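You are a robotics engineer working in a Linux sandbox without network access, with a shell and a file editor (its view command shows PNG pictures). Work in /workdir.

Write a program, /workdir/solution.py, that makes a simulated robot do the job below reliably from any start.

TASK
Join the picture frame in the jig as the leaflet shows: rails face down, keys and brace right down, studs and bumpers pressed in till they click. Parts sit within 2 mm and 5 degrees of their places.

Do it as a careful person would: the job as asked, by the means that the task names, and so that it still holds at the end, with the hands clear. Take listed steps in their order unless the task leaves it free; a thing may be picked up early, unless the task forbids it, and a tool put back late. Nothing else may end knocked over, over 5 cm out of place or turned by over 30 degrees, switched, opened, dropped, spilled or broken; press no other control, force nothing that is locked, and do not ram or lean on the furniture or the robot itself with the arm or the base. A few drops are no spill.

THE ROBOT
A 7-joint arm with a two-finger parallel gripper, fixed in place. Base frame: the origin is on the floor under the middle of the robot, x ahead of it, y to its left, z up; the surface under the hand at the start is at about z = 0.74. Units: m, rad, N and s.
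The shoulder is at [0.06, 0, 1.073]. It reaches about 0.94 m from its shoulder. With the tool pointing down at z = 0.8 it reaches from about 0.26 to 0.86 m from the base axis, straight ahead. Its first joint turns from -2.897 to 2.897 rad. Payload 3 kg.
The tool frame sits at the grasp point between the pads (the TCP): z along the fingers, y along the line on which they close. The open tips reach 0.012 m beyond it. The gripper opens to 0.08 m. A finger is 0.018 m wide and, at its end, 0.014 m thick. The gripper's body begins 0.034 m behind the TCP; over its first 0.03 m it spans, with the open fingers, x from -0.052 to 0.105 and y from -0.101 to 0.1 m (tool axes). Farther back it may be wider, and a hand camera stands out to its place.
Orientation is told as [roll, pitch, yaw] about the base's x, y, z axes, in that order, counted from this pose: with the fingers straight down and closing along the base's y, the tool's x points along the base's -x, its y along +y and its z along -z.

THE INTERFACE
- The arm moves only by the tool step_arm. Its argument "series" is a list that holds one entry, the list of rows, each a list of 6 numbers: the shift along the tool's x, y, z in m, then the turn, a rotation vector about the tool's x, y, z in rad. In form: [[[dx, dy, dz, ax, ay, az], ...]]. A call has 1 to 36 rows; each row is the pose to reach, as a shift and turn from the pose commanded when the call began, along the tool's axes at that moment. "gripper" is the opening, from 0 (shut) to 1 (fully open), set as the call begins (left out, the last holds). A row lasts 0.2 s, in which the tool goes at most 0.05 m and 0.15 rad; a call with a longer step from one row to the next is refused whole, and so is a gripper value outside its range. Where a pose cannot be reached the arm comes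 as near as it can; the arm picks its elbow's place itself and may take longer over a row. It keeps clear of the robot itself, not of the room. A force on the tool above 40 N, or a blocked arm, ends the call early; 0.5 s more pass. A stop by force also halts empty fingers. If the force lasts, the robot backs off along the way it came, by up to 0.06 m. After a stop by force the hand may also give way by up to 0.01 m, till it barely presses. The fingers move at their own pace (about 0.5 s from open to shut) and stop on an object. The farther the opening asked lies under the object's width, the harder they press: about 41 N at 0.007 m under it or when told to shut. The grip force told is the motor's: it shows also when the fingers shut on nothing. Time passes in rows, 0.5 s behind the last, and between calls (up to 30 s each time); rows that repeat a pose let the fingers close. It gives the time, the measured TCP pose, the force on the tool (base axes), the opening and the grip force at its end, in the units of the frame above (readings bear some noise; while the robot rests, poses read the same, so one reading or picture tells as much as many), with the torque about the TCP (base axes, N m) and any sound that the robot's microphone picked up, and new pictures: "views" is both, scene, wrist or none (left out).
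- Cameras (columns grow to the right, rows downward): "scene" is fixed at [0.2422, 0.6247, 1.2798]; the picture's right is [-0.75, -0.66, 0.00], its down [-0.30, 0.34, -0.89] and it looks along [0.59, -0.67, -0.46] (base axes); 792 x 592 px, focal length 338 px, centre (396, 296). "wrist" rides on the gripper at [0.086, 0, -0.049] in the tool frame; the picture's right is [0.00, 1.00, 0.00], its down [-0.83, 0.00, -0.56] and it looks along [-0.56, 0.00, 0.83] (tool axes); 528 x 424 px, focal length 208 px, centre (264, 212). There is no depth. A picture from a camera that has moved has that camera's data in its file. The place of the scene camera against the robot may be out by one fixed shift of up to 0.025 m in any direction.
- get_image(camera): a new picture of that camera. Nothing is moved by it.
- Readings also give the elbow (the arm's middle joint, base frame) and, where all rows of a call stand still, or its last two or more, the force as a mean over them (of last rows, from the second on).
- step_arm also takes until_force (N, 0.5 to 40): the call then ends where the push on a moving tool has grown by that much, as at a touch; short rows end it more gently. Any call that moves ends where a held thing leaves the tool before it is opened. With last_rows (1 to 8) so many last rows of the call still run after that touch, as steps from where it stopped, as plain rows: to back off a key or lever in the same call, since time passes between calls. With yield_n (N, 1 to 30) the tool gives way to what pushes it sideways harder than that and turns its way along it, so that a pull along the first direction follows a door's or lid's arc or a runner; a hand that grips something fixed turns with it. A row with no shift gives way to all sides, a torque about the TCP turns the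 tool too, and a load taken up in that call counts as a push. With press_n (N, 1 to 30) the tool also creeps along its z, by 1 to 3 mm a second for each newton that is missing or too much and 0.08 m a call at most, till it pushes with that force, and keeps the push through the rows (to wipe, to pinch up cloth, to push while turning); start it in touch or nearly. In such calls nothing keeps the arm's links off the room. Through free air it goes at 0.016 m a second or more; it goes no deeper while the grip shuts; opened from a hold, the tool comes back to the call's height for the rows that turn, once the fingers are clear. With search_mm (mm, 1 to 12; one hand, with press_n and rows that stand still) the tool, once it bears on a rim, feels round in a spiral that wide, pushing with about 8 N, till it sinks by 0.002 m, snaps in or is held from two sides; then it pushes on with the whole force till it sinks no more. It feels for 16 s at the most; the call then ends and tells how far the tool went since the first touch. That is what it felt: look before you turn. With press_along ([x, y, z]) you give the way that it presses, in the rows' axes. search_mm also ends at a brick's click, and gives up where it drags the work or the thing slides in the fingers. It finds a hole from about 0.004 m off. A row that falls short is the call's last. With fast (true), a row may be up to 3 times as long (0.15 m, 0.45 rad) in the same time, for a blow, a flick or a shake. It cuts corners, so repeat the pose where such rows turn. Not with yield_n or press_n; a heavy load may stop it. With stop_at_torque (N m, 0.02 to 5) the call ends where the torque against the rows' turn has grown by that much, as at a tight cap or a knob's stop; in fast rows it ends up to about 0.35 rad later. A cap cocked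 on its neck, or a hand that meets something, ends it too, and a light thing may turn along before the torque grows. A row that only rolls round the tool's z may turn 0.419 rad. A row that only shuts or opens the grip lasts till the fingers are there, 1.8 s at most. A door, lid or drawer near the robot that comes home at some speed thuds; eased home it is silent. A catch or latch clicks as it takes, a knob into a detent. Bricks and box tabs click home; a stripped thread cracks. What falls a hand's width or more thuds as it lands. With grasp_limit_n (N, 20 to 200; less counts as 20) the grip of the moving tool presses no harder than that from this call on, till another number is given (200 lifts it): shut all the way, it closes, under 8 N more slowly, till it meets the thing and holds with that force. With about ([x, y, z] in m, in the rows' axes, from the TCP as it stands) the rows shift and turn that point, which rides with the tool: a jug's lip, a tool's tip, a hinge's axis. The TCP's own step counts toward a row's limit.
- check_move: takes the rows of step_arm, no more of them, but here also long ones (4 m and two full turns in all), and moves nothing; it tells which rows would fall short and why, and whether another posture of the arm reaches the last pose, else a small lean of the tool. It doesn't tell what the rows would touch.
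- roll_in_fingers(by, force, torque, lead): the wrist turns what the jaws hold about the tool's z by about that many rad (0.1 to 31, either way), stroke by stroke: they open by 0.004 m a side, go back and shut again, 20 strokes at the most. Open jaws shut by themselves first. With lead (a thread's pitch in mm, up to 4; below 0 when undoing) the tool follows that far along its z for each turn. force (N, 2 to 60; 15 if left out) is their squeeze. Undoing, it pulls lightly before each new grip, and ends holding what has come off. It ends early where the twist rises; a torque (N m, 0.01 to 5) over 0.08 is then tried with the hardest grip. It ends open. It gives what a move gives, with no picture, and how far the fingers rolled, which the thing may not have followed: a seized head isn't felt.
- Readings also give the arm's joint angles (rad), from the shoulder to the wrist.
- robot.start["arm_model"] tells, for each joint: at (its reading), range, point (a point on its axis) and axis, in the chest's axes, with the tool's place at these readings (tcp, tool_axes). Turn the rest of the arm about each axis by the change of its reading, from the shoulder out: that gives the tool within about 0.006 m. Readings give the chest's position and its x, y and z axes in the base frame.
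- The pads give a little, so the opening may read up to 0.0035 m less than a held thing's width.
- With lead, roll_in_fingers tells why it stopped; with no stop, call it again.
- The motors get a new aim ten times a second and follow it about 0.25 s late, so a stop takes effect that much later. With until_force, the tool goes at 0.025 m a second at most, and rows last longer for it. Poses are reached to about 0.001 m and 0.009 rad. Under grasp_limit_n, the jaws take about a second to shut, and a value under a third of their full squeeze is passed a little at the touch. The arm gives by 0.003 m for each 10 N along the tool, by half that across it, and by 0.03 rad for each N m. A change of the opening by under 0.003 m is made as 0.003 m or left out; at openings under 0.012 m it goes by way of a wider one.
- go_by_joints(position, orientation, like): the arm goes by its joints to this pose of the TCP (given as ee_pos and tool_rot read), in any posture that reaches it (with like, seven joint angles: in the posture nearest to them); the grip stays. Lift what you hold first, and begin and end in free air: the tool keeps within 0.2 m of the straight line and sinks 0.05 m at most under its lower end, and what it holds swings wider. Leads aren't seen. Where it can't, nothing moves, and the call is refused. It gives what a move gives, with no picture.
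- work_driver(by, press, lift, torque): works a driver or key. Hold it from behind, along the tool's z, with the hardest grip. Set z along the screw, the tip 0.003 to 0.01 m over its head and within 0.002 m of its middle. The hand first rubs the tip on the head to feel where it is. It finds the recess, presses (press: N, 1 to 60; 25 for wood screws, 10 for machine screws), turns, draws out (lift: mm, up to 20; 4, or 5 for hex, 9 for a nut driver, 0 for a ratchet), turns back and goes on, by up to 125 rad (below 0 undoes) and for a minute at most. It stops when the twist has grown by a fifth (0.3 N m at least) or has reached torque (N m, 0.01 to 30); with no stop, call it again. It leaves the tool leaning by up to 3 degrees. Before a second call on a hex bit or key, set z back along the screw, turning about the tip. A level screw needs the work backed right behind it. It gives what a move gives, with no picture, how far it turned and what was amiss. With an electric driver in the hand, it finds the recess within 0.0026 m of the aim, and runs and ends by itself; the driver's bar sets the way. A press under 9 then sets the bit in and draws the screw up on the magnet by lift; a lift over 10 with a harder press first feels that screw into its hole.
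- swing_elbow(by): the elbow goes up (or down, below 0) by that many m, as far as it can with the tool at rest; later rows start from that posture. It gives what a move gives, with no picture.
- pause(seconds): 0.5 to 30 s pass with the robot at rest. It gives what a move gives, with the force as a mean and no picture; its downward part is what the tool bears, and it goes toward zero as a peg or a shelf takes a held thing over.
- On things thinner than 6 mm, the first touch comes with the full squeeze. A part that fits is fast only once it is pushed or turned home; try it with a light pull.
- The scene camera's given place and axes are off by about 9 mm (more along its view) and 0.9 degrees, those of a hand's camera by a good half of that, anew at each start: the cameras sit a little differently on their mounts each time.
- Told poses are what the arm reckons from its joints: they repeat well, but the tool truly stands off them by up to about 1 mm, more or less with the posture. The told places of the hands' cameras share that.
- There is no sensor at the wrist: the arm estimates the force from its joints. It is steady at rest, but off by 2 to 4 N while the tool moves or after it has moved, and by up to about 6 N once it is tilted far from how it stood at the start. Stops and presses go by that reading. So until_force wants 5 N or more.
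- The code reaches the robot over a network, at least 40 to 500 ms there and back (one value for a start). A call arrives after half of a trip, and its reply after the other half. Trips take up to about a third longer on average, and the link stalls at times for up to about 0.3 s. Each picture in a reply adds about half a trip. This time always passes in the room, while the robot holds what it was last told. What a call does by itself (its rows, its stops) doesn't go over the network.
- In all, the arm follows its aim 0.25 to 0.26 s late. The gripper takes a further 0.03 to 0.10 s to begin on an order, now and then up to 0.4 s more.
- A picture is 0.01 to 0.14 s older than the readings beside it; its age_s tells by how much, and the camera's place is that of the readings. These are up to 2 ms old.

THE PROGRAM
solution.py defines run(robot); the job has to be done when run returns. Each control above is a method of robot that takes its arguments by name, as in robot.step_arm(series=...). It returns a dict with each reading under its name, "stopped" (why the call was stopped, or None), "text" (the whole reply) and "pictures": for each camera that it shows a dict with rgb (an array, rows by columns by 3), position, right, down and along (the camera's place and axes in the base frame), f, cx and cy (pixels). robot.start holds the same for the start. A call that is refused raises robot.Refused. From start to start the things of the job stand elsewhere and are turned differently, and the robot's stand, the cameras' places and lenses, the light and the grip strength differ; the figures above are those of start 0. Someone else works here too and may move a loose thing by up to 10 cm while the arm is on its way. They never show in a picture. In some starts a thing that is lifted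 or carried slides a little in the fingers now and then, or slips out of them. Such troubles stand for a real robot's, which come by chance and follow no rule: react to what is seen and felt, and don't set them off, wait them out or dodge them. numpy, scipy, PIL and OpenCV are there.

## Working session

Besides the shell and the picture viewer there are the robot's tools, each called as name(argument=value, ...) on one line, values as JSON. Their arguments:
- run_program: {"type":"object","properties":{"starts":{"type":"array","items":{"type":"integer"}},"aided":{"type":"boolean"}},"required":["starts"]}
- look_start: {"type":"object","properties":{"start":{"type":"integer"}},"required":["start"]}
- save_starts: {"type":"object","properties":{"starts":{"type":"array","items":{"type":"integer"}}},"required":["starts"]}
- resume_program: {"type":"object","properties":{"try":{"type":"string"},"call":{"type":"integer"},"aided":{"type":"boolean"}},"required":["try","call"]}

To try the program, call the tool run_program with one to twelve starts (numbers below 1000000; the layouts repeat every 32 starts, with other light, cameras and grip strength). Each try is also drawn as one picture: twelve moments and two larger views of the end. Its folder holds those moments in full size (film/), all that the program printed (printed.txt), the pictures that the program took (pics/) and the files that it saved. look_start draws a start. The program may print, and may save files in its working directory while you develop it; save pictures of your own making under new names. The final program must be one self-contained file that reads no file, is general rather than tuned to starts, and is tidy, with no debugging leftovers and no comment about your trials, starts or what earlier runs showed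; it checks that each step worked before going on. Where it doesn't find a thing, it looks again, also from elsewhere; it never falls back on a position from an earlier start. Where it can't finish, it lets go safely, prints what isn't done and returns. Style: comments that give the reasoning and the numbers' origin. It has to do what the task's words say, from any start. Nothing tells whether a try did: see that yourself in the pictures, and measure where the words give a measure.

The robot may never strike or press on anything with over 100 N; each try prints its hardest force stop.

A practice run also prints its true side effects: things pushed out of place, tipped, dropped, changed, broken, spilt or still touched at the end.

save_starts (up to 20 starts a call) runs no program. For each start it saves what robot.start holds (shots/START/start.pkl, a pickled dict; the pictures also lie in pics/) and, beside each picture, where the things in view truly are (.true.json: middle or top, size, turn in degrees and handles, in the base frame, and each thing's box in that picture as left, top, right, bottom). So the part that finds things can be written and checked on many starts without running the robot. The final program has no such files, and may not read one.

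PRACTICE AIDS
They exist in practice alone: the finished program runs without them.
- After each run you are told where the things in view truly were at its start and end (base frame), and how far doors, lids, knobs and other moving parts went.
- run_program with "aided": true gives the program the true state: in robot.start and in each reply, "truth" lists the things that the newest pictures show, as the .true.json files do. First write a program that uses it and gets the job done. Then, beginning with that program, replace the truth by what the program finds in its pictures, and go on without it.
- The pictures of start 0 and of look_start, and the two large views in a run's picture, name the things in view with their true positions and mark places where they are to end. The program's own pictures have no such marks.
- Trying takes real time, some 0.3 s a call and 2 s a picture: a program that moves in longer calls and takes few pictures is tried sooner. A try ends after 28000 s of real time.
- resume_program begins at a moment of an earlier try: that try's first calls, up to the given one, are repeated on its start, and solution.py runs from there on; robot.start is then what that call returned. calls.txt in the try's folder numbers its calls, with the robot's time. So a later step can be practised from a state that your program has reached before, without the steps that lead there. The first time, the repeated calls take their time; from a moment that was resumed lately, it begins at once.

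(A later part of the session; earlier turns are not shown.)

run_program(starts=[0,2,12,13,14,15], aided=true)

```text
start 0: the program ran to its end; ended at 138 s after 82 calls; force stops 0; side effects: none; picture: runs/006_start0/film.png
truly, at the start (base frame, m): bottom rail middle [0.699, 0.373, 0.759], turned 166.0 degrees; plain rail middle [0.675, 0.296, 0.759], turned 0.0 degrees; short rail middle [0.737, 0.232, 0.759], turned 167.0 degrees; short rail middle [0.725, -0.224, 0.759], turned 0.0 degrees; dovetail key middle [0.56, -0.415, 0.768], turned -90.0 degrees; dovetail key middle [0.61, -0.415, 0.768], turned -90.0 degrees; dovetail key middle [0.66, -0.415, 0.768], turned -90.0 degrees; dovetail key middle [0.71, -0.415, 0.768], turned -90.0 degrees; pine brace middle [0.757, -0.314, 0.756], turned -108.0 degrees; hanging stud middle [0.486, -0.264, 0.748], turned -115.0 degrees; rubber bumper middle [0.511, 0.253, 0.759], turned -38.0 degrees; hanging stud middle [0.586, -0.345, 0.757], turned 119.0 degrees; rubber bumper middle [0.493, 0.129, 0.75], turned -118.0 degrees; corner jig middle [0.655, -0.03, 0.759], turned -90.0 degrees; green work board middle [0.675, -0.03, 0.751], turned -90.0 degrees
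truly, at the end (base frame, m): bottom rail middle [0.699, 0.373, 0.759], turned 166.0 degrees; plain rail middle [0.675, 0.297, 0.759], turned 0.0 degrees; short rail middle [0.736, 0.233, 0.759], turned 167.0 degrees; short rail middle [0.726, -0.222, 0.759], turned 0.0 degrees; pine brace middle [0.757, -0.314, 0.756], turned -108.0 degrees; hanging stud middle [0.486, -0.264, 0.748], turned -115.0 degrees; rubber bumper middle [0.511, 0.253, 0.759], turned -38.0 degrees; hanging stud middle [0.586, -0.345, 0.757], turned 119.0 degrees; rubber bumper middle [0.493, 0.129, 0.75], turned -118.0 degrees; corner jig middle [0.655, -0.03, 0.759], turned -90.0 degrees; green work board middle [0.675, -0.03, 0.751], turned -90.0 degrees; joining leaflet middle [0.945, -0.03, 0.873], turned -90.0 degrees
 0.13]
ft_torque: [-0.3, 0.36, -0.04]
grip_width: 0.0
gripper_force: 31.9
joint angles: [0.237, 0.649, -0.274, 2.007, 0.33, 0.529, -0.264]
elbow: [0.3131, 0.038, 1.2771]
joints allow a turn about the tool's z of: [2.793, -4.189]
chest position: [-0.0, 0.0001, 1.073]
chest axes: [[1.0, 0.0, 0.0], [0.0, 1.0, 0.0], [0.0, 0.0, 1.0]]
{'stopped': None, 'text': 'would fall short: row 1, 2 (row 1: the arm is stretched; short by 0.091 m and 0.0 rad; another posture of the arm reaches the last pose)', 'would fall short': 'row 1, 2 (row 1: the arm is stretched; short by 0.091 m and 0.0 rad; another posture of the arm reaches the last pose)', 'truth': [{'name': 'bottom rail', 'centre': [0.699, 0.373, 0.759], 'size': [0.23, 0.032, 0.021], 'yaw': 166.0, 'tilt': 0, 'foot_top_z': [0.749, 0.77]}, {'name': 'plain rail', 'centre': [0.675, 0.297, 0.759], 'size': [0.23, 0.032, 0.021], 'yaw': 0.0, 'tilt': 0, 'foot_top_z': [0.749, 0.77]}, {'name': 'short rail', 'centre': [0.736, 0.233, 0.759], 'size':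 [0.17, 0.032, 0.021], 'yaw': 167.0, 'tilt': 0, 'foot_top_z': [0.749, 0.77]}, {'name': 'short rail', 'centre': [0.726, -0.222, 0.759], 'size': [0.17, 0.032, 0.021], 'yaw': 0.0, 'tilt': 0, 'foot_top_z': [0.749, 0.77]}, {'name': 'pine brace', 'centre': [0.757, -0.314, 0.756], 'size': [0.022, 0.141, 0.014], 'yaw': -108.0, 'tilt': 0, 'foot_top_z': [0.749, 0.763]}, {'name': 'hanging stud', 'centre': [0.486, -0.264, 0.748], 'size': [0.016, 0.016, 0.025], 'yaw': -115.0, 'tilt': 90, 'foot_top_z': [0.739, 0.757]}, {'name': 'rubber bumper', 'centre': [0.511, 0.253, 0.759], 'size': [0.018, 0.018, 0.021], 'yaw': -38.0, 'tilt': 0, 'foot_top_z': [0.749, 0.77]}, {'name': 'hanging stud', 'centre': [0.586, -0.345, 0.757], 'size': [0.016, 0.016, 0.025], 'yaw': 119.0, 'tilt': 90, 'foot_top_z': [0.749, 0.765]}, {'name': 'rubber bumper', 'centre': [0.493, 0.129, 0.75], 'size': [0.018, 0.018, 0.021], 'yaw': -118.0, 'tilt': 0, 'foot_top_z': [0.74, 0.761]}, {'name': 'corner jig', 'centre': [0.655, -0.03, 0.759], 'size': [0.27, 0.21, 0.021], 'yaw': -90.0, 'tilt': 0, 'foot_top_z': [0.749, 0.77]}, {'name': 'green work board', 'centre': [0.675, -0.03, 0.751], 'size': [0.88, 0.33, 0.023], 'yaw': -90.0, 'tilt': 0, 'foot_top_z': [0.74, 0.763]}, {'name': 'joining leaflet', 'centre': [0.945, -0.03, 0.873], 'size': [0.42, 0.193, 0.265], 'yaw': -90.0, 'tilt': 0, 'foot_top_z': [0.74, 1.005]}], 'pictures': {}}
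 go [ 0.655 -0.03   0.85 ] -> [0.6542, -0.0296, 0.8497] [0.0, 0.002, -0.009] None [-0.7, 0.8, -0.6] 0.0 31.5

start 2: the program ran to its end; ended at 163 s after 82 calls; force stops 3, the hardest at 40 N; side effects: none; picture: runs/006_start2/film.png
truly, at the start (base frame, m): bottom rail middle [0.675, 0.371, 0.759], turned 0.0 degrees; plain rail middle [0.673, 0.323, 0.759], turned 0.0 degrees; short rail middle [0.715, 0.221, 0.759], turned 0.0 degrees; short rail middle [0.725, -0.224, 0.759], turned 0.0 degrees; dovetail key middle [0.56, -0.415, 0.768], turned -90.0 degrees; dovetail key middle [0.61, -0.415, 0.768], turned -90.0 degrees; dovetail key middle [0.66, -0.415, 0.768], turned -90.0 degrees; dovetail key middle [0.71, -0.415, 0.768], turned -90.0 degrees; pine brace middle [0.814, -0.361, 0.756], turned -51.0 degrees; hanging stud middle [0.564, -0.209, 0.757], turned 41.0 degrees; rubber bumper middle [0.463, 0.22, 0.75], turned 169.0 degrees; hanging stud middle [0.565, -0.29, 0.766], turned -90.0 degrees; rubber bumper middle [0.465, 0.141, 0.75], turned 154.0 degrees; corner jig middle [0.655, -0.03, 0.759], turned -90.0 degrees; green work board middle [0.675, -0.03, 0.751], turned -90.0 degrees
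truly, at the end (base frame, m): bottom rail middle [0.675, 0.371, 0.759], turned 0.0 degrees; plain rail middle [0.673, 0.326, 0.759], turned 0.0 degrees; short rail middle [0.715, 0.221, 0.759], turned 0.0 degrees; short rail middle [0.725, -0.221, 0.759], turned 0.0 degrees; dovetail key middle [0.56, -0.415, 0.768], turned -91.0 degrees; dovetail key middle [0.61, -0.415, 0.768], turned -90.0 degrees; dovetail key middle [0.66, -0.415, 0.768], turned -90.0 degrees; dovetail key middle [0.71, -0.415, 0.768], turned -90.0 degrees; pine brace middle [0.814, -0.361, 0.756], turned -51.0 degrees; hanging stud middle [0.564, -0.209, 0.757], turned 41.0 degrees; rubber bumper middle [0.463, 0.22, 0.75], turned 169.0 degrees; hanging stud middle [0.565, -0.29, 0.766], turned -90.0 degrees; rubber bumper middle [0.465, 0.141, 0.75], turned 154.0 degrees; corner jig middle [0.655, -0.03, 0.759], turned -90.0 degrees; green work board middle [0.675, -0.03, 0.751], turned -90.0 degrees; joining leaflet middle [0.946, -0.026, 0.873], turned -90.0 degrees
 by 0.094 m and 0.0 rad; another posture of the arm reaches the last pose)', 'truth': [{'name': 'bottom rail', 'centre': [0.675, 0.371, 0.759], 'size': [0.23, 0.032, 0.021], 'yaw': 0.0, 'tilt': 0, 'foot_top_z': [0.749, 0.77]}, {'name': 'plain rail', 'centre': [0.673, 0.326, 0.759], 'size': [0.23, 0.032, 0.021], 'yaw': 0.0, 'tilt': 0, 'foot_top_z': [0.749, 0.77]}, {'name': 'short rail', 'centre': [0.715, 0.221, 0.759], 'size': [0.17, 0.032, 0.021], 'yaw': 0.0, 'tilt': 0, 'foot_top_z': [0.749, 0.77]}, {'name': 'short rail', 'centre': [0.725, -0.221, 0.759], 'size': [0.17, 0.032, 0.021], 'yaw': 0.0, 'tilt': 0, 'foot_top_z': [0.749, 0.77]}, {'name': 'dovetail key', 'centre': [0.56, -0.415, 0.768], 'size': [0.02, 0.011, 0.014], 'yaw':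 -91.0, 'tilt': 0, 'foot_top_z': [0.761, 0.775]}, {'name': 'dovetail key', 'centre': [0.61, -0.415, 0.768], 'size': [0.02, 0.011, 0.014], 'yaw': -90.0, 'tilt': 0, 'foot_top_z': [0.761, 0.775]}, {'name': 'dovetail key', 'centre': [0.66, -0.415, 0.768], 'size': [0.02, 0.011, 0.014], 'yaw': -90.0, 'tilt': 0, 'foot_top_z': [0.761, 0.775]}, {'name': 'dovetail key', 'centre': [0.71, -0.415, 0.768], 'size': [0.02, 0.011, 0.014], 'yaw': -90.0, 'tilt': 0, 'foot_top_z': [0.761, 0.775]}, {'name': 'pine brace', 'centre': [0.814, -0.361, 0.756], 'size': [0.022, 0.141, 0.014], 'yaw': -51.0, 'tilt': 0, 'foot_top_z': [0.749, 0.763]}, {'name': 'hanging stud', 'centre': [0.564, -0.209, 0.757], 'size': [0.016, 0.016, 0.025], 'yaw': 41.0, 'tilt': 90, 'foot_top_z': [0.749, 0.765]}, {'name': 'rubber bumper', 'centre': [0.463, 0.22, 0.75], 'size': [0.018, 0.018, 0.021], 'yaw': 169.0, 'tilt': 0, 'foot_top_z': [0.74, 0.761]}, {'name': 'hanging stud', 'centre': [0.565, -0.29, 0.766], 'size': [0.016, 0.016, 0.025], 'yaw': -90.0, 'tilt': 0, 'foot_top_z': [0.754, 0.779]}, {'name': 'rubber bumper', 'centre': [0.465, 0.141, 0.75], 'size': [0.018, 0.018, 0.021], 'yaw': 154.0, 'tilt': 0, 'foot_top_z': [0.74, 0.761]}, {'name': 'corner jig', 'centre': [0.655, -0.03, 0.759], 'size': [0.27, 0.21, 0.021], 'yaw': -90.0, 'tilt': 0, 'foot_top_z': [0.749, 0.77]}, {'name': 'green work board', 'centre': [0.675, -0.03, 0.751], 'size': [0.88, 0.33, 0.023], 'yaw': -90.0, 'tilt': 0, 'foot_top_z': [0.74, 0.763]}, {'name': 'joining leaflet', 'centre': [0.946, -0.026, 0.873], 'size': [0.42, 0.193, 0.265], 'yaw': -90.0, 'tilt': 0, 'foot_top_z': [0.74, 1.005]}], 'pictures': {}}
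 go [ 0.655 -0.03   0.85 ] -> [0.6549, -0.0301, 0.85] [-0.002, 0.007, 0.002] None [0.5, 0.8, 2.1] 0.0 0.1

start 12: the program ran to its end; ended at 146 s after 82 calls; force stops 0; side effects: none; picture: runs/006_start12/film.png
truly, at the start (base frame, m): bottom rail middle [0.625, 0.421, 0.759], turned 0.0 degrees; plain rail middle [0.625, 0.346, 0.759], turned 0.0 degrees; short rail middle [0.665, 0.271, 0.759], turned 0.0 degrees; short rail middle [0.675, -0.174, 0.759], turned 0.0 degrees; dovetail key middle [0.51, -0.365, 0.768], turned -90.0 degrees; dovetail key middle [0.56, -0.365, 0.768], turned -90.0 degrees; dovetail key middle [0.61, -0.365, 0.768], turned -90.0 degrees; dovetail key middle [0.66, -0.365, 0.768], turned -90.0 degrees; pine brace middle [0.675, -0.265, 0.756], turned -90.0 degrees; hanging stud middle [0.406, -0.161, 0.748], turned 170.0 degrees; rubber bumper middle [0.45, 0.209, 0.75], turned -93.0 degrees; hanging stud middle [0.445, -0.29, 0.752], turned 145.0 degrees; rubber bumper middle [0.428, 0.147, 0.75], turned 7.0 degrees; corner jig middle [0.605, 0.02, 0.759], turned -90.0 degrees; green work board middle [0.625, 0.02, 0.751], turned -90.0 degrees
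truly, at the end (base frame, m): bottom rail middle [0.625, 0.421, 0.759], turned 0.0 degrees; plain rail middle [0.625, 0.348, 0.759], turned 0.0 degrees; short rail middle [0.665, 0.271, 0.759], turned 0.0 degrees; short rail middle [0.676, -0.171, 0.759], turned 0.0 degrees; dovetail key middle [0.511, -0.364, 0.768], turned -90.0 degrees; dovetail key middle [0.56, -0.365, 0.768], turned -90.0 degrees; dovetail key middle [0.61, -0.365, 0.768], turned -90.0 degrees; dovetail key middle [0.66, -0.365, 0.768], turned -90.0 degrees; pine brace middle [0.675, -0.265, 0.756], turned -90.0 degrees; hanging stud middle [0.406, -0.161, 0.748], turned 170.0 degrees; rubber bumper middle [0.45, 0.209, 0.75], turned -93.0 degrees; hanging stud middle [0.445, -0.29, 0.752], turned 145.0 degrees; rubber bumper middle [0.428, 0.147, 0.75], turned 7.0 degrees; corner jig middle [0.605, 0.02, 0.759], turned -90.0 degrees; green work board middle [0.625, 0.02, 0.751], turned -90.0 degrees; joining leaflet middle [0.895, 0.02, 0.873], turned -90.0 degrees
t by 0.039 m and 0.0 rad; another posture of the arm reaches the last pose)', 'truth': [{'name': 'bottom rail', 'centre': [0.625, 0.421, 0.759], 'size': [0.23, 0.032, 0.021], 'yaw': 0.0, 'tilt': 0, 'foot_top_z': [0.749, 0.77]}, {'name': 'plain rail', 'centre': [0.625, 0.348, 0.759], 'size': [0.23, 0.032, 0.021], 'yaw': 0.0, 'tilt': 0, 'foot_top_z': [0.749, 0.77]}, {'name': 'short rail', 'centre': [0.665, 0.271, 0.759], 'size': [0.17, 0.032, 0.021], 'yaw': 0.0, 'tilt': 0, 'foot_top_z': [0.749, 0.77]}, {'name': 'short rail', 'centre': [0.676, -0.171, 0.759], 'size': [0.17, 0.032, 0.021], 'yaw': 0.0, 'tilt': 0, 'foot_top_z': [0.749, 0.77]}, {'name': 'dovetail key', 'centre': [0.511, -0.364, 0.768], 'size': [0.02, 0.011, 0.014], 'yaw':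 -90.0, 'tilt': 0, 'foot_top_z': [0.761, 0.775]}, {'name': 'dovetail key', 'centre': [0.56, -0.365, 0.768], 'size': [0.02, 0.011, 0.014], 'yaw': -90.0, 'tilt': 0, 'foot_top_z': [0.761, 0.775]}, {'name': 'dovetail key', 'centre': [0.61, -0.365, 0.768], 'size': [0.02, 0.011, 0.014], 'yaw': -90.0, 'tilt': 0, 'foot_top_z': [0.761, 0.775]}, {'name': 'dovetail key', 'centre': [0.66, -0.365, 0.768], 'size': [0.02, 0.011, 0.014], 'yaw': -90.0, 'tilt': 0, 'foot_top_z': [0.761, 0.775]}, {'name': 'pine brace', 'centre': [0.675, -0.265, 0.756], 'size': [0.022, 0.141, 0.014], 'yaw': -90.0, 'tilt': 0, 'foot_top_z': [0.749, 0.763]}, {'name': 'hanging stud', 'centre': [0.406, -0.161, 0.748], 'size': [0.016, 0.016, 0.025], 'yaw': 170.0, 'tilt': 90, 'foot_top_z': [0.737, 0.759]}, {'name': 'rubber bumper', 'centre': [0.45, 0.209, 0.75], 'size': [0.018, 0.018, 0.021], 'yaw': -93.0, 'tilt': 0, 'foot_top_z': [0.74, 0.761]}, {'name': 'hanging stud', 'centre': [0.445, -0.29, 0.752], 'size': [0.016, 0.016, 0.025], 'yaw': 145.0, 'tilt': 180, 'foot_top_z': [0.74, 0.765]}, {'name': 'rubber bumper', 'centre': [0.428, 0.147, 0.75], 'size': [0.018, 0.018, 0.021], 'yaw': 7.0, 'tilt': 180, 'foot_top_z': [0.74, 0.761]}, {'name': 'corner jig', 'centre': [0.605, 0.02, 0.759], 'size': [0.27, 0.21, 0.021], 'yaw': -90.0, 'tilt': 0, 'foot_top_z': [0.749, 0.77]}, {'name': 'green work board', 'centre': [0.625, 0.02, 0.751], 'size': [0.88, 0.33, 0.023], 'yaw': -90.0, 'tilt': 0, 'foot_top_z': [0.74, 0.763]}, {'name': 'joining leaflet', 'centre': [0.895, 0.02, 0.873], 'size': [0.42, 0.193, 0.265], 'yaw': -90.0, 'tilt': 0, 'foot_top_z': [0.74, 1.005]}], 'pictures': {}}
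 go [0.605 0.02  0.85 ] -> [0.6056, 0.0193, 0.8501] [-0.002, 0.0, -0.005] None [-1.1, 1.2, -0.6] 0.0 26.1

start 13: the program ran to its end; ended at 143 s after 82 calls; force stops 0; side effects: none; picture: runs/006_start13/film.png
truly, at the start (base frame, m): bottom rail middle [0.625, 0.421, 0.759], turned 0.0 degrees; plain rail middle [0.625, 0.346, 0.759], turned 0.0 degrees; short rail middle [0.665, 0.271, 0.759], turned 0.0 degrees; short rail middle [0.699, -0.177, 0.759], turned 12.0 degrees; dovetail key middle [0.51, -0.365, 0.768], turned -90.0 degrees; dovetail key middle [0.56, -0.365, 0.768], turned -90.0 degrees; dovetail key middle [0.61, -0.365, 0.768], turned -90.0 degrees; dovetail key middle [0.66, -0.365, 0.768], turned -90.0 degrees; pine brace middle [0.77, -0.315, 0.756], turned -57.0 degrees; hanging stud middle [0.515, -0.19, 0.766], turned -90.0 degrees; rubber bumper middle [0.532, 0.195, 0.759], turned 82.0 degrees; hanging stud middle [0.515, -0.24, 0.766], turned -90.0 degrees; rubber bumper middle [0.473, 0.13, 0.759], turned 106.0 degrees; corner jig middle [0.605, 0.02, 0.759], turned -90.0 degrees; green work board middle [0.625, 0.02, 0.751], turned -90.0 degrees
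truly, at the end (base frame, m): bottom rail middle [0.625, 0.421, 0.759], turned 0.0 degrees; plain rail middle [0.625, 0.349, 0.759], turned 0.0 degrees; short rail middle [0.665, 0.271, 0.759], turned 0.0 degrees; short rail middle [0.698, -0.175, 0.759], turned 12.0 degrees; dovetail key middle [0.51, -0.365, 0.768], turned -90.0 degrees; dovetail key middle [0.559, -0.366, 0.768], turned -90.0 degrees; dovetail key middle [0.61, -0.365, 0.768], turned -90.0 degrees; dovetail key middle [0.66, -0.365, 0.768], turned -90.0 degrees; pine brace middle [0.77, -0.315, 0.756], turned -57.0 degrees; hanging stud middle [0.515, -0.19, 0.766], turned -90.0 degrees; rubber bumper middle [0.532, 0.195, 0.759], turned 82.0 degrees; hanging stud middle [0.515, -0.24, 0.766], turned -90.0 degrees; rubber bumper middle [0.473, 0.13, 0.759], turned 106.0 degrees; corner jig middle [0.605, 0.02, 0.759], turned -90.0 degrees; green work board middle [0.625, 0.02, 0.751], turned -90.0 degrees; joining leaflet middle [0.899, 0.062, 0.873], turned -91.0 degrees
 short by 0.039 m and 0.0 rad; another posture of the arm reaches the last pose)', 'truth': [{'name': 'bottom rail', 'centre': [0.625, 0.421, 0.759], 'size': [0.23, 0.032, 0.021], 'yaw': 0.0, 'tilt': 0, 'foot_top_z': [0.749, 0.77]}, {'name': 'plain rail', 'centre': [0.625, 0.349, 0.759], 'size': [0.23, 0.032, 0.021], 'yaw': 0.0, 'tilt': 0, 'foot_top_z': [0.749, 0.77]}, {'name': 'short rail', 'centre': [0.665, 0.271, 0.759], 'size': [0.17, 0.032, 0.021], 'yaw': 0.0, 'tilt': 0, 'foot_top_z': [0.749, 0.77]}, {'name': 'short rail', 'centre': [0.698, -0.175, 0.759], 'size': [0.17, 0.032, 0.021], 'yaw': 12.0, 'tilt': 0, 'foot_top_z': [0.749, 0.77]}, {'name': 'dovetail key', 'centre': [0.51, -0.365, 0.768], 'size': [0.02, 0.011, 0.014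], 'yaw': -90.0, 'tilt': 0, 'foot_top_z': [0.761, 0.775]}, {'name': 'dovetail key', 'centre': [0.559, -0.366, 0.768], 'size': [0.02, 0.011, 0.014], 'yaw': -90.0, 'tilt': 0, 'foot_top_z': [0.761, 0.775]}, {'name': 'dovetail key', 'centre': [0.61, -0.365, 0.768], 'size': [0.02, 0.011, 0.014], 'yaw': -90.0, 'tilt': 0, 'foot_top_z': [0.761, 0.775]}, {'name': 'dovetail key', 'centre': [0.66, -0.365, 0.768], 'size': [0.02, 0.011, 0.014], 'yaw': -90.0, 'tilt': 0, 'foot_top_z': [0.761, 0.775]}, {'name': 'pine brace', 'centre': [0.77, -0.315, 0.756], 'size': [0.022, 0.141, 0.014], 'yaw': -57.0, 'tilt': 0, 'foot_top_z': [0.749, 0.763]}, {'name': 'hanging stud', 'centre': [0.515, -0.19, 0.766], 'size': [0.016, 0.016, 0.025], 'yaw': -90.0, 'tilt': 0, 'foot_top_z': [0.754, 0.779]}, {'name': 'rubber bumper', 'centre': [0.532, 0.195, 0.759], 'size': [0.018, 0.018, 0.021], 'yaw': 82.0, 'tilt': 0, 'foot_top_z': [0.749, 0.77]}, {'name': 'hanging stud', 'centre': [0.515, -0.24, 0.766], 'size': [0.016, 0.016, 0.025], 'yaw': -90.0, 'tilt': 0, 'foot_top_z': [0.754, 0.779]}, {'name': 'rubber bumper', 'centre': [0.473, 0.13, 0.759], 'size': [0.018, 0.018, 0.021], 'yaw': 106.0, 'tilt': 0, 'foot_top_z': [0.749, 0.77]}, {'name': 'corner jig', 'centre': [0.605, 0.02, 0.759], 'size': [0.27, 0.21, 0.021], 'yaw': -90.0, 'tilt': 0, 'foot_top_z': [0.749, 0.77]}, {'name': 'green work board', 'centre': [0.625, 0.02, 0.751], 'size': [0.88, 0.33, 0.023], 'yaw': -90.0, 'tilt': 0, 'foot_top_z': [0.74, 0.763]}, {'name': 'joining leaflet', 'centre': [0.899, 0.062, 0.873], 'size': [0.42, 0.193, 0.265], 'yaw': -91.0, 'tilt': 0, 'foot_top_z': [0.74, 1.005]}], 'pictures': {}}
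 go [0.605 0.02  0.85 ] -> [0.6045, 0.0202, 0.8499] [0.002, 0.0, -0.01] None [0.1, 0.7, 0.0] 0.0 23.3

start 14: the program ran to its end; ended at 139 s after 82 calls; force stops 0; side effects: none; picture: runs/006_start14/film.png
truly, at the start (base frame, m): bottom rail middle [0.621, 0.291, 0.759], turned -165.0 degrees; plain rail middle [0.625, 0.196, 0.759], turned 0.0 degrees; short rail middle [0.665, 0.121, 0.759], turned 0.0 degrees; short rail middle [0.675, -0.324, 0.759], turned 0.0 degrees; pine brace middle [0.714, -0.425, 0.756], turned 77.0 degrees; hanging stud middle [0.482, -0.338, 0.757], turned 157.0 degrees; rubber bumper middle [0.416, 0.126, 0.75], turned -25.0 degrees; rubber bumper middle [0.421, 0.047, 0.75], turned 27.0 degrees; corner jig middle [0.605, -0.13, 0.759], turned -90.0 degrees; green work board middle [0.625, -0.13, 0.751], turned -90.0 degrees
truly, at the end (base frame, m): bottom rail middle [0.621, 0.291, 0.759], turned -165.0 degrees; plain rail middle [0.627, 0.203, 0.759], turned 0.0 degrees; short rail middle [0.665, 0.121, 0.759], turned 0.0 degrees; short rail middle [0.675, -0.321, 0.759], turned 0.0 degrees; pine brace middle [0.714, -0.425, 0.756], turned 77.0 degrees; rubber bumper middle [0.416, 0.126, 0.75], turned -25.0 degrees; rubber bumper middle [0.421, 0.047, 0.75], turned 27.0 degrees; corner jig middle [0.605, -0.13, 0.759], turned -90.0 degrees; green work board middle [0.625, -0.13, 0.751], turned -90.0 degrees; joining leaflet middle [0.895, -0.13, 0.873], turned -90.0 degrees
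 0, 0, 0] [0.6049, -0.13, 0.7759] [0.002, 0.003, -0.005] [0.0, 0.1, 1.5]
[0, 0, -0.001, 0, 0, 0] [0.6051, -0.1299, 0.7766] [0.002, 0.003, -0.005] [0.9, 0.0, 1.2]
time_s: 137.1
ee_pos: [0.6051, -0.1299, 0.7766]
tool_rot: [0.002, 0.003, -0.005]
contact_force: [0.9, 0.0, 1.2]
mean force: [0.55, 0.13, 1.31]
ft_torque: [0.03, 0.31, -0.08]
grip_width: 0.0
gripper_force: 28.4
joint angles: [-0.103, 0.56, -0.119, 2.15, 0.15, 0.442, -0.333]
elbow: [0.2951, -0.034, 1.2968]
joints allow a turn about the tool's z of: [2.967, -4.014]
chest position: [0.0001, 0.0001, 1.0729]
chest axes: [[1.0, 0.0, 0.0], [0.0, 1.0, 0.0], [0.0, 0.0, 1.0]]
{'stopped': None, 'text': 'would fall short: row 1, 2 (row 1: the arm is stretched; short by 0.051 m and 0.0 rad; another posture of the arm reaches the last pose)', 'would fall short': 'row 1, 2 (row 1: the arm is stretched; short by 0.051 m and 0.0 rad; another posture of the arm reaches the last pose)', 'truth': [{'name': 'bottom rail', 'centre': [0.621, 0.291, 0.759], 'size': [0.23, 0.032, 0.021], 'yaw': -165.0, 'tilt': 0, 'foot_top_z': [0.749, 0.77]}, {'name': 'plain rail', 'centre': [0.627, 0.203, 0.759], 'size': [0.23, 0.032, 0.021], 'yaw': 0.0, 'tilt': 0, 'foot_top_z': [0.749, 0.77]}, {'name': 'short rail', 'centre': [0.665, 0.121, 0.759], 'size': [0.17, 0.032, 0.021], 'yaw': 0.0, 'tilt': 0, 'foot_top_z': [0.749, 0.77]}, {'name': 'short rail', 'centre': [0.675, -0.321, 0.759], 'size': [0.17, 0.032, 0.021], 'yaw': 0.0, 'tilt': 0, 'foot_top_z': [0.749, 0.77]}, {'name': 'pine brace', 'centre': [0.714, -0.425, 0.756], 'size': [0.022, 0.141, 0.014], 'yaw': 77.0, 'tilt': 0, 'foot_top_z': [0.749, 0.763]}, {'name': 'rubber bumper', 'centre': [0.416, 0.126, 0.75], 'size': [0.018, 0.018, 0.021], 'yaw': -25.0, 'tilt': 0, 'foot_top_z': [0.74, 0.761]}, {'name':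 'rubber bumper', 'centre': [0.421, 0.047, 0.75], 'size': [0.018, 0.018, 0.021], 'yaw': 27.0, 'tilt': 0, 'foot_top_z': [0.74, 0.761]}, {'name': 'corner jig', 'centre': [0.605, -0.13, 0.759], 'size': [0.27, 0.21, 0.021], 'yaw': -90.0, 'tilt': 0, 'foot_top_z': [0.749, 0.77]}, {'name': 'green work board', 'centre': [0.625, -0.13, 0.751], 'size': [0.88, 0.33, 0.023], 'yaw': -90.0, 'tilt': 0, 'foot_top_z': [0.74, 0.763]}, {'name': 'joining leaflet', 'centre': [0.895, -0.13, 0.873], 'size': [0.42, 0.193, 0.265], 'yaw': -90.0, 'tilt': 0, 'foot_top_z': [0.74, 1.005]}], 'pictures': {}}
 go [ 0.605 -0.13   0.85 ] -> [0.6051, -0.1294, 0.8499] [0.002, 0.003, -0.005] None [0.0, 1.1, 0.2] 0.0 28.9

start 15: the program ran to its end; ended at 140 s after 82 calls; force stops 0; side effects: none; picture: runs/006_start15/film.png
truly, at the start (base frame, m): bottom rail middle [0.68, 0.391, 0.759], turned 170.0 degrees; plain rail middle [0.675, 0.296, 0.759], turned 0.0 degrees; short rail middle [0.714, 0.227, 0.759], turned -170.0 degrees; short rail middle [0.725, -0.224, 0.759], turned 0.0 degrees; dovetail key middle [0.56, -0.415, 0.768], turned -90.0 degrees; dovetail key middle [0.61, -0.415, 0.768], turned -90.0 degrees; dovetail key middle [0.66, -0.415, 0.768], turned -90.0 degrees; dovetail key middle [0.71, -0.415, 0.768], turned -90.0 degrees; pine brace middle [0.823, -0.309, 0.756], turned 133.0 degrees; hanging stud middle [0.565, -0.24, 0.766], turned -90.0 degrees; rubber bumper middle [0.523, 0.186, 0.759], turned 31.0 degrees; hanging stud middle [0.542, -0.316, 0.757], turned -173.0 degrees; rubber bumper middle [0.573, 0.128, 0.759], turned -168.0 degrees; corner jig middle [0.655, -0.03, 0.759], turned -90.0 degrees; green work board middle [0.675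, -0.03, 0.751], turned -90.0 degrees
truly, at the end (base frame, m): bottom rail middle [0.68, 0.391, 0.759], turned 170.0 degrees; plain rail middle [0.675, 0.299, 0.759], turned 0.0 degrees; short rail middle [0.714, 0.227, 0.759], turned -170.0 degrees; short rail middle [0.724, -0.221, 0.759], turned 0.0 degrees; dovetail key middle [0.561, -0.413, 0.768], turned -91.0 degrees; dovetail key middle [0.58, -0.409, 0.768], turned -84.0 degrees; dovetail key middle [0.66, -0.415, 0.768], turned -90.0 degrees; dovetail key middle [0.71, -0.415, 0.768], turned -90.0 degrees; pine brace middle [0.823, -0.309, 0.756], turned 133.0 degrees; hanging stud middle [0.565, -0.24, 0.766], turned -90.0 degrees; hanging stud middle [0.542, -0.316, 0.757], turned -173.0 degrees; rubber bumper middle [0.573, 0.128, 0.759], turned -168.0 degrees; corner jig middle [0.655, -0.03, 0.759], turned -90.0 degrees; green work board middle [0.675, -0.03, 0.751], turned -90.0 degrees; joining leaflet middle [0.945, -0.03, 0.873], turned -90.0 degrees
nd 0.0 rad; another posture of the arm reaches the last pose)', 'would fall short': 'row 1, 2 (row 1: the arm is stretched; short by 0.091 m and 0.0 rad; another posture of the arm reaches the last pose)', 'truth': [{'name': 'bottom rail', 'centre': [0.68, 0.391, 0.759], 'size': [0.23, 0.032, 0.021], 'yaw': 170.0, 'tilt': 0, 'foot_top_z': [0.749, 0.77]}, {'name': 'plain rail', 'centre': [0.675, 0.299, 0.759], 'size': [0.23, 0.032, 0.021], 'yaw': 0.0, 'tilt': 0, 'foot_top_z': [0.749, 0.77]}, {'name': 'short rail', 'centre': [0.714, 0.227, 0.759], 'size': [0.17, 0.032, 0.021], 'yaw': -170.0, 'tilt': 0, 'foot_top_z': [0.749, 0.77]}, {'name': 'short rail', 'centre': [0.724, -0.221, 0.759], 'size': [0.17, 0.032, 0.021], 'yaw': 0.0, 'tilt': 0, 'foot_top_z':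 [0.749, 0.77]}, {'name': 'dovetail key', 'centre': [0.561, -0.413, 0.768], 'size': [0.02, 0.011, 0.014], 'yaw': -91.0, 'tilt': 0, 'foot_top_z': [0.761, 0.775]}, {'name': 'dovetail key', 'centre': [0.58, -0.409, 0.768], 'size': [0.02, 0.011, 0.014], 'yaw': -84.0, 'tilt': 0, 'foot_top_z': [0.761, 0.775]}, {'name': 'dovetail key', 'centre': [0.66, -0.415, 0.768], 'size': [0.02, 0.011, 0.014], 'yaw': -90.0, 'tilt': 0, 'foot_top_z': [0.761, 0.775]}, {'name': 'dovetail key', 'centre': [0.71, -0.415, 0.768], 'size': [0.02, 0.011, 0.014], 'yaw': -90.0, 'tilt': 0, 'foot_top_z': [0.761, 0.775]}, {'name': 'pine brace', 'centre': [0.823, -0.309, 0.756], 'size': [0.022, 0.141, 0.014], 'yaw': 133.0, 'tilt': 0, 'foot_top_z': [0.749, 0.763]}, {'name': 'hanging stud', 'centre': [0.565, -0.24, 0.766], 'size': [0.016, 0.016, 0.025], 'yaw': -90.0, 'tilt': 0, 'foot_top_z': [0.754, 0.779]}, {'name': 'hanging stud', 'centre': [0.542, -0.316, 0.757], 'size': [0.016, 0.016, 0.025], 'yaw': -173.0, 'tilt': 90, 'foot_top_z': [0.748, 0.766]}, {'name': 'rubber bumper', 'centre': [0.573, 0.128, 0.759], 'size': [0.018, 0.018, 0.021], 'yaw': -168.0, 'tilt': 0, 'foot_top_z': [0.749, 0.77]}, {'name': 'corner jig', 'centre': [0.655, -0.03, 0.759], 'size': [0.27, 0.21, 0.021], 'yaw': -90.0, 'tilt': 0, 'foot_top_z': [0.749, 0.77]}, {'name': 'green work board', 'centre': [0.675, -0.03, 0.751], 'size': [0.88, 0.33, 0.023], 'yaw': -90.0, 'tilt': 0, 'foot_top_z': [0.74, 0.763]}, {'name': 'joining leaflet', 'centre': [0.945, -0.03, 0.873], 'size': [0.42, 0.193, 0.265], 'yaw': -90.0, 'tilt': 0, 'foot_top_z': [0.74, 1.005]}], 'pictures': {}}
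 go [ 0.655 -0.03   0.85 ] -> [0.6549, -0.0296, 0.8498] [-0.002, 0.002, -0.003] None [-0.1, -1.8, 0.8] 0.0 18.8
```

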